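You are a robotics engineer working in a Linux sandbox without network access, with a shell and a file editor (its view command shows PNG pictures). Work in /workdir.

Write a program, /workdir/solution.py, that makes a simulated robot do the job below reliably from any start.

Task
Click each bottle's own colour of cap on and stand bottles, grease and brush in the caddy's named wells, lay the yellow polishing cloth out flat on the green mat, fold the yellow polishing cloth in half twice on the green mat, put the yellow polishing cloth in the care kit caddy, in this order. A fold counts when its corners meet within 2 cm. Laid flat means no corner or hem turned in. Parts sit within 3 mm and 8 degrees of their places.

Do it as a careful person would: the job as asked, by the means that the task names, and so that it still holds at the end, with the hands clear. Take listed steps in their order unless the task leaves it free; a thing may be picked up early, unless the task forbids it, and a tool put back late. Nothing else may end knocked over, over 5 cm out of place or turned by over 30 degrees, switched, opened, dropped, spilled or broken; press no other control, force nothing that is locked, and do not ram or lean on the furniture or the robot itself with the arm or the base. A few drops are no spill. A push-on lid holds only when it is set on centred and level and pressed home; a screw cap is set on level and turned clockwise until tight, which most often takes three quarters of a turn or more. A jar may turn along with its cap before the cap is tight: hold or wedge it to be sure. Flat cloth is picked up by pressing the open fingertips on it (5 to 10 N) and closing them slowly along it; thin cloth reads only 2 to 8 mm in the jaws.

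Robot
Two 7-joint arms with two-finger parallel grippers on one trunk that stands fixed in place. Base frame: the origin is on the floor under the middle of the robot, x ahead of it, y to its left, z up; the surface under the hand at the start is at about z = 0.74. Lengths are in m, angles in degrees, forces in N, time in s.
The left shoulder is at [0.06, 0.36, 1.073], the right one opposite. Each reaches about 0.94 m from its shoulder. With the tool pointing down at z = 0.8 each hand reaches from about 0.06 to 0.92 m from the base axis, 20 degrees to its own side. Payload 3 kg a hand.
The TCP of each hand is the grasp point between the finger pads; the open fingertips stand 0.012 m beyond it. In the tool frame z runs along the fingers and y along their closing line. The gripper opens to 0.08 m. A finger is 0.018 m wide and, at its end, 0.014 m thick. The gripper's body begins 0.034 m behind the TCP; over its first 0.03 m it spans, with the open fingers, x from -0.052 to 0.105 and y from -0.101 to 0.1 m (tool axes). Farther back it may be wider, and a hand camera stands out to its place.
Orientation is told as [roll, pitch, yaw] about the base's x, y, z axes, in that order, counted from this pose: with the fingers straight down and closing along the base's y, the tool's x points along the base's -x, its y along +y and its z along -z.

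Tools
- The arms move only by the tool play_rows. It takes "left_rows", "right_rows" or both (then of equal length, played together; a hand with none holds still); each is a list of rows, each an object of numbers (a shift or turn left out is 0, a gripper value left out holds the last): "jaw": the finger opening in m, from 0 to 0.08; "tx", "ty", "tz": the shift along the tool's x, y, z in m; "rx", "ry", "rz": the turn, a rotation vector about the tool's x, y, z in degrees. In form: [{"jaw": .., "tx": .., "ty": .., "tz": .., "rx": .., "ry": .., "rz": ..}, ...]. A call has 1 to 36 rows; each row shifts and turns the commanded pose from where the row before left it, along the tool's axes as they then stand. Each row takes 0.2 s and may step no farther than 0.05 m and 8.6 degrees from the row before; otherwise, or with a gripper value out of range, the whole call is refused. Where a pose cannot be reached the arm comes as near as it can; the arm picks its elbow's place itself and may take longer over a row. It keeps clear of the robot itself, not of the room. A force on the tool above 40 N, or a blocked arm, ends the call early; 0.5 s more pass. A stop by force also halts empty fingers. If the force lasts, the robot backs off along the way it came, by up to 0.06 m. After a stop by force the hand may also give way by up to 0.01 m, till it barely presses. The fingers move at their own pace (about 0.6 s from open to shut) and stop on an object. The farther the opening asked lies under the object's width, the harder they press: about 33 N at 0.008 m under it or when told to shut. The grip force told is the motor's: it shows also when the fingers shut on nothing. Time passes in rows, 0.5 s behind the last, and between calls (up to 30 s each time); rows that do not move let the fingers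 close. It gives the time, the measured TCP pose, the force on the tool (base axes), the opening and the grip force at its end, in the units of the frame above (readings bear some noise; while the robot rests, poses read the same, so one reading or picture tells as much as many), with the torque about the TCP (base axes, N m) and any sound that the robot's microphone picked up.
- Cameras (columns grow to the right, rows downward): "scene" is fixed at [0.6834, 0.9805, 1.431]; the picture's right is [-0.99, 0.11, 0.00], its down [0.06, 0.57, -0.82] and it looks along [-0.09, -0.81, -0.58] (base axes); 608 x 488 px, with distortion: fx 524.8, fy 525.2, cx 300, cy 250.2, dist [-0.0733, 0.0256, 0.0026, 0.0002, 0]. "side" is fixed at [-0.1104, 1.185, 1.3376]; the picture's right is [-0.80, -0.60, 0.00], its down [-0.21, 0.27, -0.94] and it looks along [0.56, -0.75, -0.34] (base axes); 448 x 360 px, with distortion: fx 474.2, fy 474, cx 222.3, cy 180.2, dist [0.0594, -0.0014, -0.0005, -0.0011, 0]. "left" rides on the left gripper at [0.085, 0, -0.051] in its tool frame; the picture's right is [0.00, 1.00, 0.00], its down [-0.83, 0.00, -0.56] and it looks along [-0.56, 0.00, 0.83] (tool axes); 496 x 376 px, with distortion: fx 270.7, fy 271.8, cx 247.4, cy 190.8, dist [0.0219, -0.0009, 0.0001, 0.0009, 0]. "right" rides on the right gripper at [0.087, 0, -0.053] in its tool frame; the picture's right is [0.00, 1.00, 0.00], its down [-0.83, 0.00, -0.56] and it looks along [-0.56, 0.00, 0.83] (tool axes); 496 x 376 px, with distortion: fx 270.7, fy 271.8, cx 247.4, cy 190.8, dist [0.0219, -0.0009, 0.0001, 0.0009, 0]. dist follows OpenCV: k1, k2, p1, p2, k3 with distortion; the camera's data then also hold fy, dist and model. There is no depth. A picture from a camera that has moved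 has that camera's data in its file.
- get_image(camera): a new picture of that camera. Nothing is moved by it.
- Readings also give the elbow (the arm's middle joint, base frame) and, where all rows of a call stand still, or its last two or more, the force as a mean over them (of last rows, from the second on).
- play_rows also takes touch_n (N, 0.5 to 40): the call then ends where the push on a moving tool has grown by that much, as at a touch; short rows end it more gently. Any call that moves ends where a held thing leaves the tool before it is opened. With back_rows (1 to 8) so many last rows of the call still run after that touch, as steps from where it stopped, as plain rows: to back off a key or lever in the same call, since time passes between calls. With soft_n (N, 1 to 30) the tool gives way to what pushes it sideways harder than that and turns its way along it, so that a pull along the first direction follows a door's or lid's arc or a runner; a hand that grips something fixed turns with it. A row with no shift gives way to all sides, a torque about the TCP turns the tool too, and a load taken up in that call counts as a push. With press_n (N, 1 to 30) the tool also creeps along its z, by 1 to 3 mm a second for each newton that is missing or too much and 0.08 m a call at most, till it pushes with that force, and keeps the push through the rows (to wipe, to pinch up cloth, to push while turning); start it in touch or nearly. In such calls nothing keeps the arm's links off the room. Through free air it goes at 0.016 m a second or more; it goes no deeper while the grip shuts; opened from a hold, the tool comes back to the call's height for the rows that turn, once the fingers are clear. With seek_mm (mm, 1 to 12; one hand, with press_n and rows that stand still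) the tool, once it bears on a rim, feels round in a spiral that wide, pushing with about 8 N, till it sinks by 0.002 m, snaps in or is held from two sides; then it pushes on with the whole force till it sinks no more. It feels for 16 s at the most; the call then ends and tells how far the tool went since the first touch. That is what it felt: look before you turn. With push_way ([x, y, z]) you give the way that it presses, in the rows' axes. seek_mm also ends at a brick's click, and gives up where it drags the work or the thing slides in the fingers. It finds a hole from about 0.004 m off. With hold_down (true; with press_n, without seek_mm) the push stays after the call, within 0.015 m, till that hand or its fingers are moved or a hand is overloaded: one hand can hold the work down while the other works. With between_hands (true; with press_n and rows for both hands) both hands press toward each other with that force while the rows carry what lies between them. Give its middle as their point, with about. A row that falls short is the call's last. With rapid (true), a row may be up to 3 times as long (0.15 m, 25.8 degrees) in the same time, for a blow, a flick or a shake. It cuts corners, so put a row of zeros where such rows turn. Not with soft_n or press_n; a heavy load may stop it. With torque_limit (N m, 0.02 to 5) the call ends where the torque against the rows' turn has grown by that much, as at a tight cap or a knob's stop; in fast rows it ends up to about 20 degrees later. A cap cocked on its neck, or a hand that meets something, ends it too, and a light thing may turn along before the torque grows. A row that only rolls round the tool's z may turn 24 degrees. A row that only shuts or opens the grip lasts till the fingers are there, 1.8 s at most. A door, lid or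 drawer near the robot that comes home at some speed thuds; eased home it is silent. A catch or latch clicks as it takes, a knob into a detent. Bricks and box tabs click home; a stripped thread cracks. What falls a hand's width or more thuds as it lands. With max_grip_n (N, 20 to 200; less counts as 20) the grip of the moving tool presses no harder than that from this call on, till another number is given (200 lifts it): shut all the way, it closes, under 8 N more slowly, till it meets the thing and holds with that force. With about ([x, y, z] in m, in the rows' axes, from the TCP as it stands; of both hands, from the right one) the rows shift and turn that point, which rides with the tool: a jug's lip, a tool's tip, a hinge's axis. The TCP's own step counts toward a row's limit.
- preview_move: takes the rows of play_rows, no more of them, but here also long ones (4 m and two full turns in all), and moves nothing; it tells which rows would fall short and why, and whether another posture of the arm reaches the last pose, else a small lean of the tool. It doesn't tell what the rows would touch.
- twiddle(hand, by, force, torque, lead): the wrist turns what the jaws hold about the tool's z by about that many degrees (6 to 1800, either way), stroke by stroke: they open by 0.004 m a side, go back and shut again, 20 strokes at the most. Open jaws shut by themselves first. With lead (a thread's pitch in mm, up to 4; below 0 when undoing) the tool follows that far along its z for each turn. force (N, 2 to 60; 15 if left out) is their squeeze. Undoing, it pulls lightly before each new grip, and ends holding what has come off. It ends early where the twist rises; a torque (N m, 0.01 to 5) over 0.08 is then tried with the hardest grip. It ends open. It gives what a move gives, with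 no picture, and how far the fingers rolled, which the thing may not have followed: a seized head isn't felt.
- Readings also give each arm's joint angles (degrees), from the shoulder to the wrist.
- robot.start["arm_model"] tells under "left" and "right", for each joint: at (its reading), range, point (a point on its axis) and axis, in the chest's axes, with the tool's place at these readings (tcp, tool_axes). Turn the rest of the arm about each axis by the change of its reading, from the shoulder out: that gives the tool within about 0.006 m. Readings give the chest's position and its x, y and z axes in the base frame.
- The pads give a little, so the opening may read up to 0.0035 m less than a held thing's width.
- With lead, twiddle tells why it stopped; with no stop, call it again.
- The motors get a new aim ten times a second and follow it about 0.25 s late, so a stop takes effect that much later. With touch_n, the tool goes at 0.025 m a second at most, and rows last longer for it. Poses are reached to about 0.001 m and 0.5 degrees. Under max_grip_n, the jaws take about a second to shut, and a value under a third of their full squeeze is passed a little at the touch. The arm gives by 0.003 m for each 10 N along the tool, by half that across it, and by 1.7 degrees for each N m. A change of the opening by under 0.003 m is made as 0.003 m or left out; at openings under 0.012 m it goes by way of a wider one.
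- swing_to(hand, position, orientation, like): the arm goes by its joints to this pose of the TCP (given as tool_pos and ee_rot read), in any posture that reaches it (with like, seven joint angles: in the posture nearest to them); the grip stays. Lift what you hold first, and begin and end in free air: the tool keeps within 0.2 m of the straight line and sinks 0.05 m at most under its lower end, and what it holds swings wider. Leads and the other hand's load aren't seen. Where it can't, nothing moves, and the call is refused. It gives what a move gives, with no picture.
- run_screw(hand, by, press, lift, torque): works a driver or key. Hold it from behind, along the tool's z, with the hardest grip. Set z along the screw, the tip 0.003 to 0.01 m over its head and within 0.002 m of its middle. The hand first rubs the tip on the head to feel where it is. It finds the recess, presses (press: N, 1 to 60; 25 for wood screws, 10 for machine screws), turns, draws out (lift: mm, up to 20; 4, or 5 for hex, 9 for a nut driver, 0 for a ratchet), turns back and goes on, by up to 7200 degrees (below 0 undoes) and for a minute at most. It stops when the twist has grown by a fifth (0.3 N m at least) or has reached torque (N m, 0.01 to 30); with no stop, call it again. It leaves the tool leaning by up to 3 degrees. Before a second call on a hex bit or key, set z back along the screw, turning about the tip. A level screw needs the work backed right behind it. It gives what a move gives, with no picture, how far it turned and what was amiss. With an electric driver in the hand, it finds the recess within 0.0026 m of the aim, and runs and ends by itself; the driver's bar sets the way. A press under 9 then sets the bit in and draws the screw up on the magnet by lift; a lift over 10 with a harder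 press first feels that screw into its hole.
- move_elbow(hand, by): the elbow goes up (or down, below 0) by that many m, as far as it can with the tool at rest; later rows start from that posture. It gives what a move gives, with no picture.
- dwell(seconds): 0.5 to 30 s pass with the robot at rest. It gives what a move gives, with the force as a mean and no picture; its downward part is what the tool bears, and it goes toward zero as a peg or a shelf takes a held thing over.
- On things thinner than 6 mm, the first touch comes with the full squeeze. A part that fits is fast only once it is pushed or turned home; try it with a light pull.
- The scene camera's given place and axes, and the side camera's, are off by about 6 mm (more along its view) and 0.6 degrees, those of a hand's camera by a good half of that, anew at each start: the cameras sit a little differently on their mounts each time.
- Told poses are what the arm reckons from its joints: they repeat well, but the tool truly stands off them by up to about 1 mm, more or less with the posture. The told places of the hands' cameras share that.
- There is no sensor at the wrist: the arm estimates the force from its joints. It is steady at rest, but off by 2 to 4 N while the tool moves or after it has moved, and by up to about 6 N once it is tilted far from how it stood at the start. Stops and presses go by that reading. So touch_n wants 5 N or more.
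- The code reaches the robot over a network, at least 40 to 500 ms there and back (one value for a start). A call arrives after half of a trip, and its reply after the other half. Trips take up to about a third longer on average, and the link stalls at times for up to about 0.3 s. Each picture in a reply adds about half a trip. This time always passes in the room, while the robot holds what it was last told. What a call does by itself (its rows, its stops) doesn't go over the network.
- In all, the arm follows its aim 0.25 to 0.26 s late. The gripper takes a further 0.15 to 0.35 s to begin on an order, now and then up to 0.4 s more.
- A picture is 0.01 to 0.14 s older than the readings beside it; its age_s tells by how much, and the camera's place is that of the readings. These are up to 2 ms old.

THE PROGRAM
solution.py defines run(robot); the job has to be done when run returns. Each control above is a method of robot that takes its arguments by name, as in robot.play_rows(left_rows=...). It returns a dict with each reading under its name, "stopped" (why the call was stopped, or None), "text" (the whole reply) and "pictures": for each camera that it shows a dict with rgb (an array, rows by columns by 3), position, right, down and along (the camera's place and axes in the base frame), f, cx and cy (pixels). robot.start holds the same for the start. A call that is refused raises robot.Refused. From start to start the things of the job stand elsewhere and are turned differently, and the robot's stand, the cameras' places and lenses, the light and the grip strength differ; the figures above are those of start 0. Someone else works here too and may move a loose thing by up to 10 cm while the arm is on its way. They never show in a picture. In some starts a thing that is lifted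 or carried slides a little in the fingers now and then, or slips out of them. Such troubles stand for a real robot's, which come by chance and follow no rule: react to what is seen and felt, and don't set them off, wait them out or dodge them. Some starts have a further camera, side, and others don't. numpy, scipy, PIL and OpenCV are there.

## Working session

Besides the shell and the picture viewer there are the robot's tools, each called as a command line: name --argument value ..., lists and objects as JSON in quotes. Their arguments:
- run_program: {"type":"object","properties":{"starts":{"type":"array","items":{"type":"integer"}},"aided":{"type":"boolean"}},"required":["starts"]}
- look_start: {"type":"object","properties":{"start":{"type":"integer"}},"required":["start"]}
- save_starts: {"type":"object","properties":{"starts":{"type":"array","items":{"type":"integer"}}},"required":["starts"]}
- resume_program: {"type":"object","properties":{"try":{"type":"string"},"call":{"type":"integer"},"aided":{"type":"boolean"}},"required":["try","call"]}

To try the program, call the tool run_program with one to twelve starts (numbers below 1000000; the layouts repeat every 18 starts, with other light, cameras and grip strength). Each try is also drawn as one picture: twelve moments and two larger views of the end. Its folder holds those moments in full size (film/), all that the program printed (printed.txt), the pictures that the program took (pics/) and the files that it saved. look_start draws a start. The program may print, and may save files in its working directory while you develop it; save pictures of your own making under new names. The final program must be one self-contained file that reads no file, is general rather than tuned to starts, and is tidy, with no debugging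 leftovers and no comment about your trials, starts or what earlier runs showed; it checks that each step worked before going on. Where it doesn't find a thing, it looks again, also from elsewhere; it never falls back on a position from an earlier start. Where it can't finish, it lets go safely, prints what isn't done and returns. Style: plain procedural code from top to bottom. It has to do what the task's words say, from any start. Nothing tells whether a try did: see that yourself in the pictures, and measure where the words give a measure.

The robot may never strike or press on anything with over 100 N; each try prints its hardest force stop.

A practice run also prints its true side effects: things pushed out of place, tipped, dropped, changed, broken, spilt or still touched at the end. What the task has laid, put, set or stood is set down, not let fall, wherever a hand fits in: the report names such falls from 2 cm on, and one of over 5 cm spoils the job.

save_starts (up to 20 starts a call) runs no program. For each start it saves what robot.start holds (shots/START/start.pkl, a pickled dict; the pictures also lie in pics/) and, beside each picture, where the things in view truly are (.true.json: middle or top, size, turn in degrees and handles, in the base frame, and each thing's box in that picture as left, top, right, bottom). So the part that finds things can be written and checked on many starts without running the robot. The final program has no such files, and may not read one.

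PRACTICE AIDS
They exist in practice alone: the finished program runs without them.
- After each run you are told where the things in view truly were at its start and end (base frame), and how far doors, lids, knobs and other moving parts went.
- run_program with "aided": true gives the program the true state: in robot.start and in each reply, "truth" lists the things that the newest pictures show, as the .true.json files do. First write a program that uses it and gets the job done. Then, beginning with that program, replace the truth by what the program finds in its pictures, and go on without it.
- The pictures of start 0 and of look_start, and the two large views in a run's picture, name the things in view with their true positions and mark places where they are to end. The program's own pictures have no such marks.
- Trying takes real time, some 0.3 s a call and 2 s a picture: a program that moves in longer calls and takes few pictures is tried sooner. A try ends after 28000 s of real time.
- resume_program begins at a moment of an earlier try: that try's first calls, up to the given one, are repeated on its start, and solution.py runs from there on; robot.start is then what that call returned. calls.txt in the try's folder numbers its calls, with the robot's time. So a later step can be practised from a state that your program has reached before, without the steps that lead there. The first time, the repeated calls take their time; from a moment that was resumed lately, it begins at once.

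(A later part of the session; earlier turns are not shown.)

```bash
cd /workdir && cat t38.py t35.py mkres.py off.py cl.sh last.sh build.sh src/state.py; nproc
```

```text
from off import *
import sys
G=load(*all_parts()); globals().update(G)
R=[]
for run in sys.argv[1:]:
    for k,l in enumerate(log(run)):
        t=[t for t in (l['truth'] or []) if t['name']=='yellow polishing cloth']
        if 'see_cloth' not in l['by'] or not t: continue
        v=restore(G,l)
        if world['pinched']: continue
        cl=find_cloth(v); C=np.array(t[0]['own_corners']); ids=lambda p:min((round(distance(p,c)*1000),j) for j,c in enumerate(C))
        for a,b in itertools.permutations(cl['corners'],2):
            f=hem_flaws(cl,a,b); (da,ia),(db,ib)=ids(a['at']),ids(b['at']); true=max(da,db)<12 and (ia-ib)%2
            if f<7 or (true and f<40): R.append((round(f,1),'T' if true else 'f',run[9:]+'#%d'%k,max(da,db),round(cl['area']/SIDE**2,2),round(distance(a['at'],b['at']),3)))
print('; '.join(' '.join(map(str,r)) for r in sorted(R)))
# top-down crops of the cloth at every see_cloth: t35.py RUN[,RUN] [cols] [size]
from off import *
import sys
G=load(*all_parts()); globals().update(G)
ims=[];tags=[]; S=int(sys.argv[3]) if len(sys.argv)>3 else 220
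for run in sys.argv[1].split(','):
    run,*sel=run.split(':'); L=log(run)
    for k,l in enumerate(L):
        if 'see_cloth' not in l['by'] or (sel and not int(sel[0])<=k<int(sel[1])): continue
        v=restore(G,l); cl=find_cloth(v)
        if not cl: continue
        lo,hi=bench_coords(cl['outline']).min(0),bench_coords(cl['outline']).max(0)
        g=make_grid(bench_point(*(lo+hi)/2),world['mat_yaw'],0.185,0.185,0.37/S)[::-1]
        im=np.clip(from_above(v,g,CLOTH_LEVEL,'rgb')[0],0,255).astype(np.uint8).copy(); px=lambda p:tuple(int(x) for x in grid_cells(g,p[:2]))
        for c in cl['corners']:
            if c['quality']>0.3: cv2.putText(im,'%d'%(10*c['quality']),px(c['at']-0.012*c['inward']),0,0.35,(255,255,255),1)
        t=[t for t in (l['truth'] or []) if t['name']=='yellow polishing cloth']
        for j,c in enumerate(t[0]['own_corners'] if t else []):
            p=px(on_level(v,project(v,np.array(c)),CLOTH_LEVEL)[0]); cv2.circle(im,p,3,(255,0,0),1); cv2.putText(im,str(j),(p[0]+3,p[1]+10),0,0.4,(0,0,255),1)
        ims.append(im); tags.append(f"{run[9:]}#{k}")
sheet(ims,int(sys.argv[2]) if len(sys.argv)>2 else 7,tags=tags)
# usage: mkres.py RUN LOGINDEX 'code'  -> builds solution.py for resuming; prints the call number
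import sys,pickle,os,re
run,k,code=sys.argv[1],int(sys.argv[2]),sys.argv[3]
L=pickle.load(open(f'/workdir/runs/{run}/log.pkl','rb')); l=L[k]
st=dict(S=l['S'],world=pickle.loads(l['world']),mounts=l['mounts'])
open('/workdir/src/state.py','w').write(f'STATE={pickle.dumps(st)!r}\nRESUME={code!r}\n')
os.system('bash /workdir/build.sh src/dev.py src/state.py '+' '.join(sys.argv[4:]))
t=l['S']['t']; print([x.strip() for x in open(f'/workdir/runs/{run}/calls.txt') if 'get_image' in x and abs(float(x.split()[1])-t)<0.8], t)
import pickle,json,glob,numpy as np,cv2,time,os
def load(*parts):
    src=''.join(open(f'/workdir/src/{p}.py').read() for p in parts); g={}; exec(compile(src,'sol','exec'),g); return g
def all_parts(): return [os.path.basename(f)[:-3] for f in sorted(glob.glob('/workdir/src/p[0-9]_*.py'))]
def start_truth(s):
    T={}
    for f in glob.glob(f'/workdir/shots/{s}/pics/*.true.json'):
        d=json.load(open(f)); d=d['things'] if 'things' in d else list(d.values())[0]
        for t in d: T[(t['name'],tuple(t.get('centre',t.get('top'))))]=t
    return list(T.values())
def restore(G,l):
    G['readings'].update(l['S']); w=G['world']; w.clear(); w.update(pickle.loads(l['world'])); G['mounts'].clear(); G['mounts'].update(l['mounts']); G['aims'].update(l['aims'])
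    if 'mat' in w: w['heap_grid']=G['make_grid'](G['bench_point'](-0.1,-0.15),w['mat_yaw'],0.5,0.36,0.01)
    p=dict(l['pic']); p['rgb']=cv2.imdecode(p['rgb'],1); return G['prepared'](p,l['cam'])
def log(run): return pickle.load(open(f'/workdir/runs/{run}/log.pkl','rb'))
def sheet(ims,cols,out='/workdir/v/a.png',scale=1.0,tags=None):
    ims=[np.clip(i,0,255).astype(np.uint8) for i in ims]; ims=[np.dstack([i]*3) if i.ndim==2 else i.copy() for i in ims]
    ims=[cv2.resize(i,None,fx=scale,fy=scale,interpolation=cv2.INTER_AREA) for i in ims]
    h=max(i.shape[0] for i in ims); w=max(i.shape[1] for i in ims); W=np.zeros((h*((len(ims)+cols-1)//cols),w*cols,3),np.uint8)
    for k,i in enumerate(ims):
        if tags: cv2.putText(i,str(tags[k]),(3,13),0,0.45,(255,0,255),1,cv2.LINE_AA)
        W[h*(k//cols):h*(k//cols)+i.shape[0],w*(k%cols):w*(k%cols)+i.shape[1]]=i
    cv2.imwrite(out,W[...,::-1])
for r in "$@"; do echo == $r; grep 'C|\|Trying\|!\|Error\|Could' /workdir/runs/$r/out.txt | grep -v "snap\|\['stops so far: .'\]\|take_both\|again [lr]" | sed 's/ *C| //; s/ gaps \[[^]]*\] corners//; s/ box / /; s/ base \[.*\] #/ #/' | cut -c1-${W:-150}; done
cd /workdir; r=$(ls runs | sort | tail -1); echo $r; grep 'C|\|Trouble\|Error\|Trying' runs/$r/out.txt | cut -c1-${W:-230}; [ -n "$1" ] && python3 t23.py $r "$@"; true
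cd /workdir; cat src/p[0-9]_*.py $@ > solution.py; python3 -m pyflakes solution.py 2>/dev/null | head; python3 -c "import solution"
STATE=b'\x80\x04\x95\x07\x01\x01\x00\x00\x00\x00\x00}\x94(\x8c\x01S\x94}\x94(\x8c\x07stopped\x94N\x8c\x01t\x94G@\x8cG33333\x8c\rleft_tool_pos\x94]\x94(G?\xe4\xa7\xef\x9d\xb2-\x0eG?\xd3.H\xe8\xa7\x1d\xe7G?\xee\xbb\x98\xc7\xe2\x82Ae\x8c\x0bleft_ee_rot\x94]\x94(G?\xc9\x99\x99\x99\x99\x99\x9aG@3\x99\x99\x99\x99\x99\x9aG\xc0\x16\xcc\xcc\xcc\xcc\xcc\xcde\x8c\nleft_force\x94]\x94(G\xbf\xec\xcc\xcc\xcc\xcc\xcc\xcdG@\x08\x00\x00\x00\x00\x00\x00G\xbf\xfeffffffe\x8c\x0eleft_ft_torque\x94]\x94(G\xbf\xc8Q\xeb\x85\x1e\xb8RG?\xa4z\xe1G\xae\x14{G?\xce\xb8Q\xeb\x85\x1e\xb8e\x8c\nleft_width\x94G?\xb4z\xe1G\xae\x14{\x8c\x0fleft_grip_force\x94G\x00\x00\x00\x00\x00\x00\x00\x00\x8c\x11left_joint angles\x94]\x94(G@:333333G@:\xcc\xcc\xcc\xcc\xcc\xcdG\xc07\xb333333G@Xy\x99\x99\x99\x99\x9aG@#333333G@SS33333G\xc0\x19\x99\x99\x99\x99\x99\x9ae\x8c\nleft_elbow\x94]\x94(G?\xd0\xd4\xfd\xf3\xb6E\xa2G?\xd3\x03\xaf\xb7\xe9\x0f\xf9G?\xf5"h\t\xd4\x95\x18e\x8c\x0eright_tool_pos\x94]\x94(G?\xdc\x1f!-w1\x90G\xbf\xd6\xf6\x94Fs\x81\xd8G?\xf1\x9cw\x9akP\xb1e\x8c\x0cright_ee_rot\x94]\x94(G\x00\x00\x00\x00\x00\x00\x00\x00G\xbf\xd3333333G?\xb9\x99\x99\x99\x99\x99\x9ae\x8c\x0bright_force\x94]\x94(G\xbf\xe9\x99\x99\x99\x99\x99\x9aG\xbf\xe6ffffffG\x00\x00\x00\x00\x00\x00\x00\x00e\x8c\x0fright_ft_torque\x94]\x94(G?\xc1\xeb\x85\x1e\xb8Q\xecG\x00\x00\x00\x00\x00\x00\x00\x00G\xbf\xa9\x99\x99\x99\x99\x99\x9ae\x8c\x0bright_width\x94G?\x93\x0b\xe0\xde\xd2\x88\xce\x8c\x10right_grip_force\x94G\x00\x00\x00\x00\x00\x00\x00\x00\x8c\x12right_joint angles\x94]\x94(G@\x16\xcc\xcc\xcc\xcc\xcc\xcdG\xc0?\x99\x99\x99\x99\x99\x9aG\xc0\x14\x00\x00\x00\x00\x00\x00G@b#33333G\xc0\x06ffffffG@P\x8c\xcc\xcc\xcc\xcc\xcdG@\x04\x00\x00\x00\x00\x00\x00e\x8c\x0bright_elbow\x94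]\x94(G\xbf\xa1hr\xb0 \xc4\x9cG\xbf\xd8\x1f!-w1\x90G?\xf6)^\x9e\x1b\x08\x9ae\x8c\x0echest position\x94]\x94(G?\x1a6\xe2\xeb\x1cC-G?\x1a6\xe2\xeb\x1cC-G?\xf1*0U2a|e\x8c\nchest axes\x94]\x94(]\x94(G?\xf0\x00\x00\x00\x00\x00\x00G\x00\x00\x00\x00\x00\x00\x00\x00G\xbf\x1a6\xe2\xeb\x1cC-e]\x94(G\x00\x00\x00\x00\x00\x00\x00\x00G?\xf0\x00\x00\x00\x00\x00\x00G\xbf\x1a6\xe2\xeb\x1cC-e]\x94(G?\x1a6\xe2\xeb\x1cC-G?\x1a6\xe2\xeb\x1cC-G?\xf0\x00\x00\x00\x00\x00\x00ee\x8c\tarm_model\x94}\x94(\x8c\x04left\x94}\x94(\x8c\x02at\x94]\x94(G\xc0\x07\xae\x14z\xe1G\xaeG\xc0 L\xcc\xcc\xcc\xcc\xcdG?\xf1G\xae\x14z\xe1HG@`\x91G\xae\x14z\xe1G?\xc4z\xe1G\xae\x14{G@K\xce\x14z\xe1G\xaeG\xc0\x00\x14z\xe1G\xae\x14e\x8c\x05range\x94]\x94(]\x94(G\xc0d\x80\x00\x00\x00\x00\x00G@d\x80\x00\x00\x00\x00\x00e]\x94(G\xc0X\xc0\x00\x00\x00\x00\x00G@X\xc0\x00\x00\x00\x00\x00e]\x94(G\xc0d\x80\x00\x00\x00\x00\x00G@d\x80\x00\x00\x00\x00\x00e]\x94(G@\x18\x00\x00\x00\x00\x00\x00G@e\xc0\x00\x00\x00\x00\x00e]\x94(G\xc0d\x80\x00\x00\x00\x00\x00G@d\x80\x00\x00\x00\x00\x00e]\x94(G\xc0@\x80\x00\x00\x00\x00\x00G@f`\x00\x00\x00\x00\x00e]\x94(G\xc0j \x00\x00\x00\x00\x00G@]\xc0\x00\x00\x00\x00\x00ee\x8c\x05point\x94]\x94(]\x94(G?\xae\xb8Q\xeb\x85\x1e\xb8G?\xd7\n=p\xa3\xd7\nG\x00\x00\x00\x00\x00\x00\x00\x00e]\x94(G?\xae\xb8Q\xeb\x85\x1e\xb8G?\xd7\n=p\xa3\xd7\nG\x00\x00\x00\x00\x00\x00\x00\x00e]\x94(G?\x8f!-w1\x8f\xc5G?\xd6\xe4\x8e\x8aq\xdejG?\xd4\x04\xeaJ\x8c\x15Me]\x94(G?\xb8\xcep:\xfb~\x91G?\xd7\x10\xcb)^\x9e\x1bG?\xd4\xc4\x9b\xa5\xe3S\xf8e]\x94(G?\xdds\xea\xb3g\xa0\xf9G?\xd7\xdb\xf4\x87\xfc\xb9$G?\xc6}Vl\xf4\x1f!e]\x94(G?\xdds\xea\xb3g\xa0\xf9G?\xd7\xdb\xf4\x87\xfc\xb9$G?\xc6}Vl\xf4\x1f!e]\x94(G?\xe1\x8a\t\x02\xde\x00\xd2G?\xd8\r\x1bqu\x8e"G?\xb1\x96R\xbd<6\x11ee\x8c\x04axis\x94]\x94(]\x94(G\x00\x00\x00\x00\x00\x00\x00\x00G\x00\x00\x00\x00\x00\x00\x00\x00G\xbf\xf0\x00\x00\x00\x00\x00\x00e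]\x94(G\xbf\xaaxl"h\t\xd5G?\xef\xf5Y\xb3\xd0|\x85G\x00\x00\x00\x00\x00\x00\x00\x00e]\x94(G?\xc2\x1f\xf2\xe4\x8e\x8arG?}\xe6\x9a\xd4,<\x9fG\xbf\xef\xadB\xc3\xc9\xee\xcce]\x94(G\xbf\xa0\xe5`A\x897LG?\xef\xfb\xe7l\x8bC\x96G?f\x1eOv_\xd8\xaee]\x94(G\xbf\xead\xc2\xf87\xb4\xa2G\xbf\x9d}\xbfH\x7f\xcb\x92G?\xe2\x12\x05\xbc\x01\xa3ne]\x94(G\xbf\xa1\xc42\xcaW\xa7\x87G?\xef\xfb\x15\xb5s\xea\xb3G?3\xa9*0U2ae]\x94(G\x00\x00\x00\x00\x00\x00\x00\x00G\xbf3\xa9*0U2aG?\xf0\x00\x00\x00\x00\x00\x00ee\x8c\x06slides\x94]\x94(\x89\x89\x89\x89\x89\x89\x89e\x8c\x03tcp\x94]\x94(G?\xe1\x8a\t\x02\xde\x00\xd2G?\xd8\x0e\xbe\xdf\xa4?\xe6G\xbf\xa0\x06\x8d\xb8\xba\xc7\x11e\x8c\ttool_axes\x94]\x94(]\x94(G\xbf\xf0\x00\x00\x00\x00\x00\x00G?:6\xe2\xeb\x1cC-G\x00\x00\x00\x00\x00\x00\x00\x00e]\x94(G?:6\xe2\xeb\x1cC-G?\xf0\x00\x00\x00\x00\x00\x00G?3\xa9*0U2ae]\x94(G\x00\x00\x00\x00\x00\x00\x00\x00G?3\xa9*0U2aG\xbf\xf0\x00\x00\x00\x00\x00\x00eeu\x8c\x05right\x94}\x94(h,]\x94(G@/\x8f\\(\xf5\xc2\x8fG@\x1c\xae\x14z\xe1G\xaeG@\x12\xae\x14z\xe1G\xaeG@]\xe0\x00\x00\x00\x00\x00G\xbf\xe5\xc2\x8f\\(\xf5\xc3G@J\xaf\\(\xf5\xc2\x8fG@4\xf0\xa3\xd7\n=qeh.]\x94(]\x94(G\xc0d\x80\x00\x00\x00\x00\x00G@d\x80\x00\x00\x00\x00\x00e]\x94(G\xc0X\xc0\x00\x00\x00\x00\x00G@X\xc0\x00\x00\x00\x00\x00e]\x94(G\xc0d\x80\x00\x00\x00\x00\x00G@d\x80\x00\x00\x00\x00\x00e]\x94(G@\x18\x00\x00\x00\x00\x00\x00G@e\xc0\x00\x00\x00\x00\x00e]\x94(G\xc0d\x80\x00\x00\x00\x00\x00G@d\x80\x00\x00\x00\x00\x00e]\x94(G\xc0@\x80\x00\x00\x00\x00\x00G@f`\x00\x00\x00\x00\x00e]\x94(G\xc0j \x00\x00\x00\x00\x00G@]\xc0\x00\x00\x00\x00\x00eeh7]\x94(]\x94(G?\xae\xb8Q\xeb\x85\x1e\xb8G\xbf\xd7\n=p\xa3\xd7\nG\x00\x00\x00\x00\x00\x00\x00\x00e]\x94(G?\xae\xb8Q\xeb\x85\x1e\xb8G\xbf\xd7\n=p\xa3\xd7\nG\x00\x00\x00\x00\x00\x00\x00\x00e]\x94(G?\xb9\x16\x87+\x02\x0cJG\xbf\xd6Z\xeec\x1f\x8a\tG?\xd4\x10bM\xd2\xf1\xaae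]\x94(G?\xc6YJ\xf4\xf0\xd8EG\xbf\xd4\x84\xb5\xdc\xc6?\x14G?\xd3iDg8\x1d~e]\x94(G?\xe0I\xba^5?}G\xbf\xc8\xe2\x19e+\xd3\xc3G?\xc1\xf2\x12\xd7s\x18\xfce]\x94(G?\xe0I\xba^5?}G\xbf\xc8\xe2\x19e+\xd3\xc3G?\xc1\xf2\x12\xd7s\x18\xfce]\x94(G?\xe2\xeb\x1cC,\xa5zG\xbf\xc4\xe0u\xf6\xfd!\xffG?\xa0\xff\x97$tS\x8feeh@]\x94(]\x94(G\x00\x00\x00\x00\x00\x00\x00\x00G\x00\x00\x00\x00\x00\x00\x00\x00G?\xf0\x00\x00\x00\x00\x00\x00e]\x94(G\xbf\xd1hr\xb0 \xc4\x9cG?\xee\xcb)^\x9e\x1b\tG\x00\x00\x00\x00\x00\x00\x00\x00e]\x94(G?\xbe\xbe\xdf\xa4?\xe5\xc9G?\xa1hr\xb0 \xc4\x9cG?\xef\xc0\x1a6\xe2\xeb\x1ce]\x94(G\xbf\xd6Q\x19\xce\x07_pG?\xed\xfd\x8a\xda\xb9\xf5ZG?\x84\xe3\xbc\xd3Z\x85\x88e]\x94(G?\xe7\xfe\\\x91\xd1N<G?\xd2E\xa1\xca\xc0\x83\x12G\xbf\xe3\x19\xce\x07_o\xd2e]\x94(G\xbf\xd6\xbe\xdf\xa4?\xe5\xc9G?\xed\xe9\x0f\xf9rGEG?F\xf0\x06\x8d\xb8\xba\xc7e]\x94(G\xbfC\xa9*0U2aG?@bM\xd2\xf1\xa9\xfcG\xbf\xf0\x00\x00\x00\x00\x00\x00eehI]\x94(\x89\x89\x89\x89\x89\x89\x89ehK]\x94(G?\xe2\xeaJ\x8c\x15L\x98G\xbf\xc4\xe0u\xf6\xfd!\xffG\xbf\xb1\x19\xce\x07_o\xd2ehM]\x94(]\x94(G\xbf\xf0\x00\x00\x00\x00\x00\x00G?a4\x04\xeaJ\x8c\x15G?C\xa9*0U2ae]\x94(G?a4\x04\xeaJ\x8c\x15G?\xf0\x00\x00\x00\x00\x00\x00G?@bM\xd2\xf1\xa9\xfce]\x94(G\xbfC\xa9*0U2aG?@bM\xd2\xf1\xa9\xfcG\xbf\xf0\x00\x00\x00\x00\x00\x00eeuu\x8c.left joints allow a turn about the tool\'s z of\x94]\x94(G@j@\x00\x00\x00\x00\x00G\xc0b\xc0\x00\x00\x00\x00\x00e\x8c\x05taken\x94\x8c\x00\x94\x8c/right joints allow a turn about the tool\'s z of\x94]\x94(G@e@\x00\x00\x00\x00\x00G\xc0p@\x00\x00\x00\x00\x00e\x8c\x0fleft_mean force\x94]\x94(G\xbf\xe0\x00\x00\x00\x00\x00\x00G\xbf\xd8Q\xeb\x85\x1e\xb8RG?\xd3\xd7\n=p\xa3\xd7e\x8c\x10right_mean force\x94]\x94(G\xbf\xe0\xa3\xd7\n=p\xa4G\xbf\xe1\x99\x99\x99\x99\x99\x9aG?\xdc(\xf5\xc2\x8f\\)e\x8c\x1dstopped in row 8 (right hand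)\x94\x8c\x82the force on the tool changed by as much as was asked; the commanded pose now lies on the row\'s line, as far along as the tool got\x94\x8c\x05heard\x94\x8c\x04snap\x94\x8c\x1dstopped in row 6 (right hand)\x94\x8c\x82the force on the tool changed by as much as was asked; the commanded pose now lies on the row\'s line, as far along as the tool got\x94\x8c\x1dstopped in row 5 (right hand)\x94\x8c\x82the force on the tool changed by as much as was asked; the commanded pose now lies on the row\'s line, as far along as the tool got\x94\x8c\x1estopped in row 16 (right hand)\x94\x8c\x82the force on the tool changed by as much as was asked; the commanded pose now lies on the row\'s line, as far along as the tool got\x94\x8c\x1dstopped in row 16 (left hand)\x94\x8c\x82the force on the tool changed by as much as was asked; the commanded pose now lies on the row\'s line, as far along as the tool got\x94\x8c\x1dstopped in row 32 (left hand)\x94\x8c\x82the force on the tool changed by as much as was asked; the commanded pose now lies on the row\'s line, as far along as the tool got\x94\x8c\x1dstopped in row 17 (left hand)\x94\x8c\x82the force on the tool changed by as much as was asked; the commanded pose now lies on the row\'s line, as far along as the tool got\x94\x8c\x1estopped in row 17 (right hand)\x94\x8c\x82the force on the tool changed by as much as was asked; the commanded pose now lies on the row\'s line, as far along as the tool got\x94\x8c\x1dstopped in row 14 (left hand)\x94\x8c\x82the force on the tool changed by as much as was asked; the commanded pose now lies on the row\'s line, as far along as the tool got\x94\x8c9right hand out of reach, approached as far as the arm can\x94\x8cSrow 21 (row 21: the arm would meet the other arm; short by 0.008 m and 4.0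 degrees)\x94\x8c\x1dstopped in row 4 (right hand)\x94\x8c\x82the force on the tool changed by as much as was asked; the commanded pose now lies on the row\'s line, as far along as the tool got\x94\x8c8left hand out of reach, approached as far as the arm can\x94\x8c\x05row 1\x94\x8c\x1dstopped in row 15 (left hand)\x94\x8c\x82the force on the tool changed by as much as was asked; the commanded pose now lies on the row\'s line, as far along as the tool got\x94\x8c\x1estopped in row 11 (right hand)\x94\x8c\x82the force on the tool changed by as much as was asked; the commanded pose now lies on the row\'s line, as far along as the tool got\x94\x8c\x1dstopped in row 11 (left hand)\x94\x8c\x82the force on the tool changed by as much as was asked; the commanded pose now lies on the row\'s line, as far along as the tool got\x94\x8c\x1estopped in row 12 (right hand)\x94\x8c\x82the< truncated 451965 characters >00\x00\x00\x00\x00\x00\x00\x00\x00\x00\x00\x00\x00\x00\x00\x00\x00\x00\x00\x00\x00\x00\x00\x00\x00\x00\x00\x00\x00\x00\x00\x00\x00\x00\x00\x00\x00\x00\x00\x00\x00\x00\x00\x00\x00\x00\x00\x00\x00\x00\x00\x00\x00\x00\x00\x00\x00\x00\x00\x00\x00\x00\x00\x00\x00\x00\x00\x00\x00\x00\x00\x00\x00\x00\x00\x00\x00\x00\x00\x00\x00\x00\x00\x00\x00\x00\x00\x00\x00\x00\x00\x00\x00\x00\x00\x00\x00\x00\x00\x00\x00\x00\x00\x00\x00\x00\x00\x00\x00\x00\x00\x00\x00\x00\x00\x00\x00\x00\x00\x00\x00\x00\x00\x00\x00\x00\x00\x00\x00\x00\x00\x00\x00\x00\x00\x00\x00\x00\x00\x00\x00\x00\x00\x00\x00\x00\x00\x00\x00\x00\x00\x00\x00\x00\x00\x00\x00\x00\x00\x00\x00\x00\x00\x00\x00\x00\x00\x00\x00\x00\x00\x00\x00\x00\x00\x00\x00\x00\x00\x00\x00\x00\x00\x00\x00\x00\x00\x00\x00\x00\x00\x00\x00\x00\x00\x00\x00\x00\x00\x00\x00\x00\x00\x00\x00\x00\x00\x00\x00\x00\x00\x00\x00\x00\x00\x00\x00\x00\x00\x00\x00\x00\x00\x00\x00\x00\x00\x00\x00\x00\x00\x00\x00\x00\x00\x00\x00\x00\x00\x00\x00\x00\x00\x00\x00\x00\x00\x00\x00\x00\x00\x00\x00\x00\x00\x00\x00\x00\x00\x00\x00\x00\x00\x00\x00\x00\x00\x00\x00\x00\x00\x00\x00\x00\x00\x00\x00\x00\x00\x00\x00\x00\x00\x00\x00\x00\x00\x00\x00\x00\x00\x00\x00\x00\x00\x00\x00\x00\x00\x00\x00\x00\x00\x00\x00\x00\x00\x00\x00\x00\x00\x00\x00\x00\x00\x00\x00\x00\x00\x00\x00\x00\x00\x00\x00\x00\x00\x00\x00\x00\x00\x00\x00\x00\x00\x00\x00\x00\x00\x00\x00\x00\x00\x00\x00\x00\x00\x00\x00\x00\x00\x00\x00\x00\x00\x00\x00\x00\x00\x00\x00\x00\x00\x00\x00\x00\x00\x00\x00\x00\x00\x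00\x00\x00\x00\x00\x00\x00\x00\x00\x00\x00\x00\x00\x00\x00\x00\x00\x00\x00\x00\x00\x00\x00\x00\x00\x00\x00\x00\x00\x00\x00\x00\x00\x00\x00\x00\x00\x00\x00\x00\x00\x00\x00\x00\x00\x00\x00\x00\x00\x00\x00\x00\x00\x00\x00\x00\x00\x00\x00\x00\x00\x00\x00\x00\x00\x00\x00\x00\x00\x00\x00\x00\x00\x00\x00\x00\x00\x00\x00\x00\x00\x00\x00\x00\x00\x00\x00\x00\x00\x00\x00\x00\x00\x00\x00\x00\x00\x00\x00\x00\x00\x00\x00\x00\x00\x00\x00\x00\x00\x00\x00\x00\x00\x00\x00\x00\x00\x00\x00\x00\x00\x00\x00\x00\x00\x00\x00\x00\x00\x00\x00\x00\x00\x00\x00\x00\x00\x00\x00\x00\x00\x00\x00\x00\x00\x00\x00\x00\x00\x00\x00\x00\x00\x00\x00\x00\x00\x00\x00\x00\x00\x00\x00\x00\x00\x00\x00\x00\x00\x00\x00\x00\x00\x00\x00\x00\x00\x00\x00\x00\x00\x00\x00\x00\x00\x00\x00\x00\x00\x00\x00\x00\x00\x00\x00\x00\x00\x00\x00\x00\x00\x00\x00\x00\x00\x00\x00\x00\x00\x00\x00\x00\x00\x00\x00\x00\x00\x00\x00\x00\x00\x00\x00\x00\x00\x00\x00\x00\x00\x00\x00\x00\x00\x00\x00\x00\x00\x00\x00\x00\x00\x00\x00\x00\x00\x00\x00\x00\x00\x00\x00\x00\x00\x00\x00\x00\x00\x00\x00\x00\x00\x00\x00\x00\x00\x00\x00\x00\x00\x00\x00\x00\x00\x00\x00\x00\x00\x00\x00\x00\x00\x00\x00\x00\x00\x00\x00\x00\x00\x00\x00\x00\x00\x00\x00\x00\x00\x00\x00\x00\x00\x00\x00\x00\x00\x00\x00\x00\x00\x00\x00\x00\x00\x00\x00\x00\x00\x00\x00\x00\x00\x00\x00\x00\x00\x00\x00\x00\x00\x00\x00\x00\x00\x00\x00\x00\x00\x00\x00\x00\x00\x00\x00\x00\x00\x00\x00\x00\x00\x00\x00\x00\x00\x00\x00\x00\x00\x00\x00\x00\x00\x00\x00\x00\x00\x00\x00\x00\x00\x00\x00\x00\x00\x00\x00\x00\x00\x00\x00\x00\x00\x00\x00\x00\x00\x00\x00\x00\x00\x00\x00\x00\x00\x00\x00\x00\x00\x00\x00\x00\x00\x00\x00\x00\x00\x00\x00\x00\x00\x00\x00\x00\x00\x00\x00\x00\x00\x00\x00\x00\x00\x00\x00\x00\x00\x00\x00\x00\x00\x00\x00\x00\x00\x00\x00\x00\x00\x00\x00\x00\x00\x00\x00\x00\x00\x00\x00\x00\x00\x00\x00\x00\x00\x00\x00\x00\x00\x00\x00\x00\x00\x00\x00\x00\x00\x00\x00\x00\x00\x00\x00\x00\x00\x00\x00\x00\x00\x00\x00\x00\x00\x00\x00\x00\x00\x00\x00\x00\x00\x00\x00\x00\x00\x00\x00\x00\x00\x00\x00\x00\x00\x00\x00\x00\x00\x00\x00\x00\x00\x00\x00\x00\x00\x00\x00\x00\x00\x00\x00\x00\x00\x00\x00\x00\x00\x00\x00\x00\x00\x00\x00\x00\x00\x00\x00\x00\x00\x00\x00\x00\x00\x00\x00\x00\x00\x00\x00\x00\x00\x00\x00\x00\x00\x00\x00\x00\x00\x00\x00\x00\x00\x00\x00\x00\x00\x00\x00\x00\x00\x00\x00\x00\x00\x00\x00\x00\x00\x00\x00\x00\x00\x00\x00\x00\x00\x00\x00\x00\x00\x00\x00\x00\x00\x00\x00\x00\x00\x00\x00\x00\x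00\x00\x00\x00\x00\x00\x00\x00\x00\x00\x00\x00\x00\x00\x00\x00\x00\x00\x00\x00\x00\x00\x00\x00\x00\x00\x00\x00\x00\x00\x00\x00\x00\x00\x00\x00\x00\x00\x00\x00\x00\x00\x00\x00\x00\x00\x00\x00\x00\x00\x00\x00\x00\x00\x00\x00\x00\x00\x00\x00\x00\x00\x00\x00\x00\x00\x00\x00\x00\x00\x00\x00\x00\x00\x00\x00\x00\x00\x00\x00\x00\x00\x00\x00\x00\x00\x00\x00\x00\x00\x00\x00\x00\x00\x00\x00\x00\x00\x00\x00\x00\x00\x00\x00\x00\x00\x00\x00\x00\x00\x00\x00\x00\x00\x00\x00\x00\x00\x00\x00\x00\x00\x00\x00\x00\x00\x00\x00\x00\x00\x00\x00\x00\x00\x00\x00\x00\x00\x00\x00\x00\x00\x00\x00\x00\x00\x00\x00\x00\x00\x00\x00\x00\x00\x00\x00\x00\x00\x00\x00\x00\x00\x00\x00\x00\x00\x00\x00\x00\x00\x00\x00\x00\x00\x00\x00\x00\x00\x00\x00\x00\x00\x00\x00\x00\x00\x00\x00\x00\x00\x00\x00\x00\x00\x00\x00\x00\x00\x00\x00\x00\x00\x00\x00\x00\x00\x00\x00\x00\x00\x00\x00\x00\x00\x00\x00\x00\x00\x00\x00\x00\x00\x00\x00\x00\x00\x00\x00\x00\x00\x00\x00\x00\x00\x00\x00\x00\x00\x00\x00\x00\x00\x00\x00\x00\x00\x00\x00\x00\x00\x00\x00\x00\x00\x00\x00\x00\x00\x00\x00\x00\x00\x00\x00\x00\x00\x00\x00\x00\x00\x00\x00\x00\x00\x00\x00\x00\x00\x00\x00\x00\x00\x00\x00\x00\x00\x00\x00\x00\x00\x00\x00\x00\x00\x00\x00\x00\x00\x00\x00\x00\x00\x00\x00\x00\x00\x00\x00\x00\x00\x00\x00\x00\x00\x00\x00\x00\x00\x00\x00\x00\x00\x00\x00\x00\x00\x00\x00\x00\x00\x00\x00\x00\x00\x00\x00\x00\x00\x00\x00\x00\x00\x00\x00\x00\x00\x00\x00\x00\x00\x00\x00\x00\x00\x00\x00\x00\x00\x00\x00\x00\x00\x00\x00\x00\x00\x00\x00\x00\x00\x00\x00\x00\x00\x00\x00\x00\x00\x00\x00\x00\x00\x00\x00\x00\x00\x00\x00\x00\x00\x00\x00\x00\x00\x00\x00\x00\x00\x00\x00\x00\x00\x00\x00\x00\x00\x00\x00\x00\x00\x00\x00\x00\x00\x00\x00\x00\x00\x00\x00\x00\x00\x00\x00\x00\x00\x00\x00\x00\x00\x00\x00\x00\x00\x00\x00\x00\x00\x00\x00\x00\x00\x00\x00\x00\x00\x00\x00\x00\x00\x00\x00\x00\x00\x00\x00\x00\x00\x00\x00\x00\x00\x00\x00\x00\x00\x00\x00\x00\x00\x00\x00\x00\x00\x00\x00\x00\x00\x00\x00\x00\x00\x00\x00\x00\x00\x00\x00\x00\x00\x00\x00\x00\x00\x00\x00\x00\x00\x00\x00\x00\x00\x00\x00\x00\x00\x00\x00\x00\x00\x00\x00\x00\x00\x00\x00\x00\x00\x00\x00\x00\x00\x00\x00\x00\x00\x00\x00\x00\x00\x00\x00\x00\x00\x00\x00\x00\x00\x00\x00\x00\x00\x00\x00\x00\x00\x00\x00\x00\x00\x00\x00\x00\x00\x00\x00\x00\x00\x00\x00\x00\x00\x00\x00\x00\x00\x00\x00\x00\x00\x00\x00\x00\x00\x00\x00\x00\x00\x00\x00\x00\x00\x00\x00\x00\x00\x00\x00\x00\x00\x00\x00\x00\x00\x00\x00\x00\x00\x00\x00\x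00\x00\x00\x00\x00\x00\x00\x00\x00\x00\x00\x00\x00\x00\x00\x00\x00\x00\x00\x00\x00\x00\x00\x00\x00\x00\x00\x00\x00\x00\x00\x00\x00\x00\x00\x00\x00\x00\x00\x00\x00\x00\x00\x00\x00\x00\x00\x00\x00\x00\x00\x00\x00\x00\x00\x00\x00\x00\x00\x00\x00\x00\x00\x00\x00\x00\x00\x00\x00\x00\x00\x00\x00\x00\x00\x00\x00\x00\x00\x00\x00\x00\x00\x00\x00\x00\x00\x00\x00\x00\x00\x00\x00\x00\x00\x00\x00\x00\x00\x00\x00\x00\x00\x00\x00\x00\x00\x00\x00\x00\x00\x00\x00\x00\x00\x00\x00\x00\x00\x00\x00\x00\x00\x00\x00\x00\x00\x00\x00\x00\x00\x00\x00\x00\x00\x00\x00\x00\x00\x00\x00\x00\x00\x00\x00\x00\x00\x00\x00\x00\x00\x00\x00\x00\x00\x00\x00\x00\x00\x00\x00\x00\x00\x00\x00\x00\x00\x00\x00\x00\x00\x00\x00\x00\x00\x00\x00\x00\x00\x00\x00\x00\x00\x00\x00\x00\x00\x00\x00\x00\x00\x00\x00\x00\x00\x00\x00\x00\x00\x00\x00\x00\x00\x00\x00\x00\x00\x00\x00\x00\x00\x00\x00\x00\x00\x00\x00\x00\x00\x00\x00\x00\x00\x00\x00\x00\x00\x00\x00\x00\x00\x00\x00\x00\x00\x00\x00\x00\x00\x00\x00\x00\x00\x00\x00\x00\x00\x00\x00\x00\x00\x00\x00\x00\x00\x00\x00\x00\x00\x00\x00\x00\x00\x00\x00\x00\x00\x00\x00\x00\x00\x00\x00\x00\x00\x00\x00\x00\x00\x00\x00\x00\x00\x00\x00\x00\x00\x00\x00\x00\x00\x00\x00\x00\x00\x00\x00\x00\x00\x00\x00\x00\x00\x00\x00\x00\x00\x00\x00\x00\x00\x00\x00\x00\x00\x00\x00\x00\x00\x00\x00\x00\x00\x00\x00\x00\x00\x00\x00\x00\x00\x00\x00\x00\x00\x00\x00\x00\x00\x00\x00\x00\x00\x00\x00\x00\x00\x00\x00\x00\x00\x00\x00\x00\x00\x00\x00\x00\x00\x00\x00\x00\x00\x00\x00\x00\x00\x00\x00\x00\x00\x00\x00\x00\x00\x00\x00\x00\x00\x00\x00\x00\x00\x00\x00\x00\x00\x00\x00\x00\x00\x00\x00\x00\x00\x00\x00\x00\x00\x00\x00\x00\x00\x00\x00\x00\x00\x00\x00\x00\x00\x00\x00\x00\x00\x00\x00\x00\x00\x00\x00\x00\x00\x00\x00\x00\x00\x00\x00\x00\x00\x00\x00\x00\x00\x00\x00\x00\x00\x00\x00\x00\x00\x00\x00\x00\x00\x00\x00\x00\x00\x00\x00\x00\x00\x00\x00\x00\x00\x00\x00\x00\x00\x00\x00\x00\x00\x00\x00\x00\x00\x00\x00\x00\x00\x00\x00\x00\x00\x00\x00\x00\x00\x00\x00\x00\x00\x00\x00\x00\x00\x00\x00\x00\x00\x00\x00\x00\x00\x00\x00\x00\x00\x00\x00\x00\x00\x00\x00\x00\x00\x00\x00\x00\x00\x00\x00\x00\x00\x00\x00\x00\x00\x00\x00\x00\x00\x00\x00\x00\x00\x00\x00\x00\x00\x00\x00\x00\x00\x00\x00\x00\x00\x00\x00\x00\x00\x00\x00\x00\x00\x00\x00\x00\x00\x00\x00\x00\x00\x00\x00\x00\x00\x00\x00\x00\x00\x00\x00\x00\x00\x00\x00\x00\x00\x00\x00\x00\x00\x00\x00\x00\x00\x00\x00\x00\x00\x00\x00\x00\x00\x00\x00\x00\x00\x00\x00\x00\x00\x00\x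00\x00\x00\x00\x00\x00\x00\x00\x00\x00\x00\x00\x00\x00\x00\x00\x00\x00\x00\x00\x00\x00\x00\x00\x00\x00\x00\x00\x00\x00\x00\x00\x00\x00\x00\x00\x00\x00\x00\x00\x00\x00\x00\x00\x00\x00\x00\x00\x00\x00\x00\x00\x00\x00\x00\x00\x00\x00\x00\x00\x00\x00\x00\x00\x00\x00\x00\x00\x00\x00\x00\x00\x00\x00\x00\x00\x00\x00\x00\x00\x00\x00\x00\x00\x00\x00\x00\x00\x00\x00\x00\x00\x00\x00\x00\x00\x00\x00\x00\x00\x00\x00\x00\x00\x00\x00\x00\x00\x00\x00\x00\x00\x00\x00\x00\x00\x00\x00\x00\x00\x00\x00\x00\x00\x00\x00\x00\x00\x00\x00\x00\x00\x00\x00\x00\x00\x00\x00\x00\x00\x00\x00\x00\x00\x00\x00\x00\x00\x00\x00\x00\x00\x00\x00\x00\x00\x00\x00\x00\x00\x00\x00\x00\x00\x00\x00\x00\x00\x00\x00\x00\x00\x00\x00\x00\x00\x00\x00\x00\x00\x00\x00\x00\x00\x00\x00\x00\x00\x00\x00\x00\x00\x00\x00\x00\x00\x00\x00\x00\x00\x00\x00\x00\x00\x00\x00\x00\x00\x00\x00\x00\x00\x00\x00\x00\x00\x00\x00\x00\x00\x00\x00\x00\x00\x00\x00\x00\x00\x00\x00\x00\x00\x00\x00\x00\x00\x00\x00\x00\x00\x00\x00\x00\x00\x00\x00\x00\x00\x00\x00\x00\x00\x00\x00\x00\x00\x00\x00\x00\x00\x00\x00\x00\x00\x00\x00\x00\x00\x00\x00\x00\x00\x00\x00\x00\x00\x00\x00\x00\x00\x00\x00\x00\x00\x00\x00\x00\x00\x00\x00\x00\x00\x00\x00\x00\x00\x00\x00\x00\x00\x00\x00\x00\x00\x00\x00\x00\x00\x00\x00\x00\x00\x00\x00\x00\x00\x00\x00\x00\x00\x00\x00\x00\x00\x00\x00\x00\x00\x00\x00\x00\x00\x00\x00\x00\x00\x00\x00\x00\x00\x00\x00\x00\x00\x00\x00\x00\x00\x00\x00\x00\x00\x00\x00\x00\x00\x00\x00\x00\x00\x00\x00\x00\x00\x00\x00\x00\x00\x00\x00\x00\x00\x00\x00\x00\x00\x00\x00\x00\x00\x00\x00\x00\x00\x00\x00\x00\x00\x00\x00\x00\x00\x00\x00\x00\x00\x00\x00\x00\x00\x00\x00\x00\x00\x00\x00\x00\x00\x00\x00\x00\x00\x00\x00\x00\x00\x00\x00\x00\x00\x00\x00\x00\x00\x00\x00\x00\x00\x00\x00\x00\x00\x00\x00\x00\x00\x00\x00\x00\x00\x00\x00\x00\x00\x00\x00\x00\x00\x00\x00\x00\x00\x00\x00\x00\x00\x00\x00\x00\x00\x00\x00\x00\x00\x00\x00\x00\x00\x00\x00\x00\x00\x00\x00\x00\x00\x00\x00\x00\x00\x00\x00\x00\x00\x00\x00\x00\x00\x00\x00\x00\x00\x00\x00\x00\x00\x00\x00\x00\x00\x00\x00\x00\x00\x00\x00\x00\x00\x00\x00\x00\x00\x00\x00\x00\x00\x00\x00\x00\x00\x00\x00\x00\x00\x00\x00\x00\x00\x00\x00\x00\x00\x00\x00\x00\x00\x00\x00\x00\x00\x00\x00\x00\x00\x00\x00\x00\x00\x00\x00\x00\x00\x00\x00\x00\x00\x00\x00\x00\x00\x00\x00\x00\x00\x00\x00\x00\x00\x00\x00\x00\x00\x00\x00\x00\x00\x00\x00\x00\x00\x00\x00\x00\x00\x00\x00\x00\x00\x00\x00\x00\x00\x00\x00\x00\x00\x00\x00\x00\x00\x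00\x00\x00\x00\x00\x00\x00\x00\x00\x00\x00\x00\x00\x00\x00\x00\x00\x00\x00\x00\x00\x00\x00\x00\x00\x00\x00\x00\x00\x00\x00\x00\x00\x00\x00\x00\x00\x00\x00\x00\x00\x00\x00\x00\x00\x00\x00\x00\x00\x00\x00\x00\x00\x00\x00\x00\x00\x00\x00\x00\x00\x00\x00\x00\x00\x00\x00\x00\x00\x00\x00\x00\x00\x00\x00\x00\x00\x00\x00\x00\x00\x00\x00\x00\x00\x00\x00\x00\x00\x00\x00\x00\x00\x00\x00\x00\x00\x00\x00\x00\x00\x00\x00\x00\x00\x00\x00\x00\x00\x00\x00\x00\x00\x00\x00\x00\x00\x00\x00\x00\x00\x00\x00\x00\x00\x00\x00\x00\x00\x00\x00\x00\x00\x00\x00\x00\x00\x00\x00\x00\x00\x00\x00\x00\x00\x00\x00\x00\x00\x00\x00\x00\x00\x00\x00\x00\x00\x00\x00\x00\x00\x00\x00\x00\x00\x00\x00\x00\x00\x00\x00\x00\x00\x00\x00\x00\x00\x00\x00\x00\x00\x00\x00\x00\x00\x00\x00\x00\x00\x00\x00\x00\x00\x00\x00\x00\x00\x00\x00\x00\x00\x00\x00\x00\x00\x00\x00\x00\x00\x00\x00\x00\x00\x00\x00\x00\x00\x00\x00\x00\x00\x00\x00\x00\x00\x00\x00\x00\x00\x00\x00\x00\x00\x00\x00\x00\x00\x00\x00\x00\x00\x00\x00\x00\x00\x00\x00\x00\x00\x00\x00\x00\x00\x00\x00\x00\x00\x00\x00\x00\x00\x00\x00\x00\x00\x00\x00\x00\x00\x00\x00\x00\x00\x00\x00\x00\x00\x00\x00\x00\x00\x00\x00\x00\x00\x00\x00\x00\x00\x00\x00\x00\x00\x00\x00\x00\x00\x00\x00\x00\x00\x00\x00\x00\x00\x00\x00\x00\x00\x00\x00\x00\x00\x00\x00\x00\x00\x00\x00\x00\x00\x00\x00\x00\x00\x00\x00\x00\x00\x00\x00\x00\x00\x00\x00\x00\x00\x00\x00\x00\x00\x00\x00\x00\x00\x00\x00\x00\x00\x00\x00\x00\x00\x00\x00\x00\x00\x00\x00\x00\x00\x00\x00\x00\x00\x00\x00\x00\x00\x00\x00\x00\x00\x00\x00\x00\x00\x00\x00\x00\x00\x00\x00\x00\x00\x00\x00\x00\x00\x00\x00\x00\x00\x00\x00\x00\x00\x00\x00\x00\x00\x00\x00\x00\x00\x00\x00\x00\x00\x00\x00\x00\x00\x00\x00\x00\x00\x00\x00\x00\x00\x00\x00\x00\x00\x00\x00\x00\x00\x00\x00\x00\x00\x00\x00\x00\x00\x00\x00\x00\x00\x00\x00\x00\x00\x00\x00\x00\x00\x00\x00\x00\x00\x00\x00\x00\x00\x00\x00\x00\x00\x00\x00\x00\x00\x00\x00\x00\x00\x00\x00\x00\x00\x00\x00\x00\x00\x00\x00\x00\x00\x00\x00\x00\x00\x00\x00\x00\x00\x00\x00\x00\x00\x00\x00\x00\x00\x00\x00\x00\x00\x00\x00\x00\x00\x00\x00\x00\x00\x00\x00\x00\x00\x00\x00\x00\x00\x00\x00\x00\x00\x00\x00\x00\x00\x00\x00\x00\x00\x00\x00\x00\x00\x00\x00\x00\x00\x00\x00\x00\x00\x00\x00\x00\x00\x00\x00\x00\x00\x00\x00\x00\x00\x00\x00\x00\x00\x00\x00\x00\x00\x00\x00\x00\x00\x00\x00\x00\x00\x00\x00\x00\x00\x00\x00\x00\x00\x00\x00\x00\x00\x00\x00\x00\x00\x00\x00\x00\x00\x00\x00\x00\x00\x00\x94t\x94bu\x8c\x05caddy\x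94h\xach\xafK\x00\x85\x94h\xb1\x87\x94R\x94(K\x01K\x03\x85\x94j\x06\x01\x00\x00\x89C\x18\xb9\x80B\x85\x81\x14\xda?m\x140\xf4\x93\xc0\xb6?\\7\xd7}|\xaas\xc0\x94t\x94b\x8c\x07pinched\x94\x8f\x94\x8c\x05cloth\x94h\xach\xafK\x00\x85\x94h\xb1\x87\x94R\x94(K\x01K\x02\x85\x94h\xb6\x8c\x02f8\x94\x89\x88\x87\x94R\x94(K\x03h\xbaNNNJ\xff\xff\xff\xffJ\xff\xff\xff\xffK\x00t\x94b\x89C\x10\x11\xdb\xb5\x1f\xe0r\xe3?l\xdb\x83.5\\\xd3?\x94t\x94b\x8c\x07leading\x94]\x94\x8c\x03eye\x94h\xach\xafK\x00\x85\x94h\xb1\x87\x94R\x94(K\x01K\x03\x85\x94h\xb6\x8c\x02f8\x94\x89\x88\x87\x94R\x94(K\x03h\xbaNNNJ\xff\xff\xff\xffJ\xff\xff\xff\xffK\x00t\x94b\x89C\x18\x07\xc3:z\xa2;\xe2?\xd0\xbe\x10)\xbb\xda\xd2?\x1dv\xdbHX6\xf2?\x94t\x94b\x8c\x05spine\x94h\xcfh\xd2C\x08\xe8Bg\xe2\x0e\xa8G\xc0\x94\x86\x94R\x94u\x8c\x06mounts\x94}\x94(\x8c\x05right\x94h\xach\xafK\x00\x85\x94h\xb1\x87\x94R\x94(K\x01K\x06\x85\x94h\xb6\x8c\x02f8\x94\x89\x88\x87\x94R\x94(K\x03h\xbaNNNJ\xff\xff\xff\xffJ\xff\xff\xff\xffK\x00t\x94b\x89C0\x82\x0e\x1d\x81\x17,\xf3?MV\xe5\xaf[\x05\xe8\xbf\xf5\xe8\x1aM\xd0o\x06\xc0\xc49)\xc3\x0fo\xd6\xbf\xe12\xea9\x0f.\xc8\xbf\xa2q\xaff\xb9\xba\x9a\xbf\x94t\x94b\x8c\x04left\x94h\xach\xafK\x00\x85\x94h\xb1\x87\x94R\x94(K\x01K\x06\x85\x94h\xb6\x8c\x02f8\x94\x89\x88\x87\x94R\x94(K\x03h\xbaNNNJ\xff\xff\xff\xffJ\xff\xff\xff\xffK\x00t\x94b\x89C0~u\xb2\xc7\xf5v\xed\xbfF\xd4\xa6\x08\x0f\xd2\xdc\xbf\xbf\xd2E\x83\xde\xcf\xf5?w\xa6\x8d\xfb}\xf8\xc5\xbf\xd7\xe0{z\xe8\xb2\xc2\xbf\xe2w1\xbbK\x84\xc5?\x94t\x94buu.'
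RESUME='drag_test()'
2
```

```bash
cd /workdir && sed -i "s/        cl=find_cloth(v); C=/        cl=find_cloth(v)\n        if not cl: continue\n        C=/" t38.py && python3 t38.py 050_start2 050_start4 050_start7 050_start8 050_start13 050_start9 033_start1 034_start1; python3 t35.py 050_start2,050_start4,050_start7,050_start13 8 190
```

```text
0.7 T 4#38 4 0.64 0.272; 0.7 f 1#0 14 1.0 0.264; 0.8 f 1#0 14 1.0 0.263; 1.0 f 1#1 14 1.0 0.263; 1.3 T 4#50 6 0.8 0.27; 1.4 T 4#49 6 0.78 0.271; 1.4 f 2#75 33 0.93 0.262; 1.5 T 1#0 6 1.0 0.277; 1.5 T 1#10 4 0.54 0.276; 1.6 T 1#0 6 1.0 0.277; 1.6 T 1#11 6 0.53 0.276; 1.6 T 2#59 6 1.0 0.263; 1.7 T 1#1 6 1.0 0.278; 1.7 T 2#59 6 1.0 0.257; 2.0 f 1#1 14 1.0 0.263; 2.1 f 1#0 14 1.0 0.262; 2.6 T 1#0 5 1.0 0.275; 2.6 T 1#1 5 1.0 0.275; 2.7 f 8#56 50 0.58 0.258; 3.0 T 1#10 3 0.54 0.269; 3.1 T 1#9 5 0.54 0.269; 3.1 T 4#50 5 0.8 0.264; 3.3 T 4#49 5 0.78 0.263; 3.7 f 2#75 14 0.93 0.274; 4.0 f 2#51 93 0.65 0.264; 4.5 f 2#65 51 0.45 0.258; 4.8 f 2#38 45 0.36 0.25; 5.2 f 4#71 90 0.36 0.251; 5.4 f 13#34 91 0.48 0.274; 5.4 f 13#74 63 0.33 0.263; 5.4 f 4#65 93 0.36 0.247; 5.5 f 1#10 125 0.54 0.289; 5.6 f 1#10 129 0.54 0.289; 5.6 f 2#75 23 0.93 0.261; 5.8 f 2#62 88 0.57 0.25; 5.9 f 2#59 26 1.0 0.278; 6.1 f 1#9 126 0.54 0.291; 6.3 f 1#11 131 0.53 0.292; 6.4 f 2#70 36 0.69 0.275; 6.9 f 2#75 14 0.93 0.242; 7.6 T 2#54 2 0.43 0.24; 7.7 T 2#51 9 0.65 0.265; 8.0 T 2#48 4 0.41 0.248; 8.4 T 4#57 10 0.5 0.253; 8.9 T 4#41 3 0.79 0.265; 10.3 T 2#44 4 0.42 0.252; 17.1 T 4#41 5 0.79 0.226; 36.1 T 2#41 6 0.42 0.21
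```

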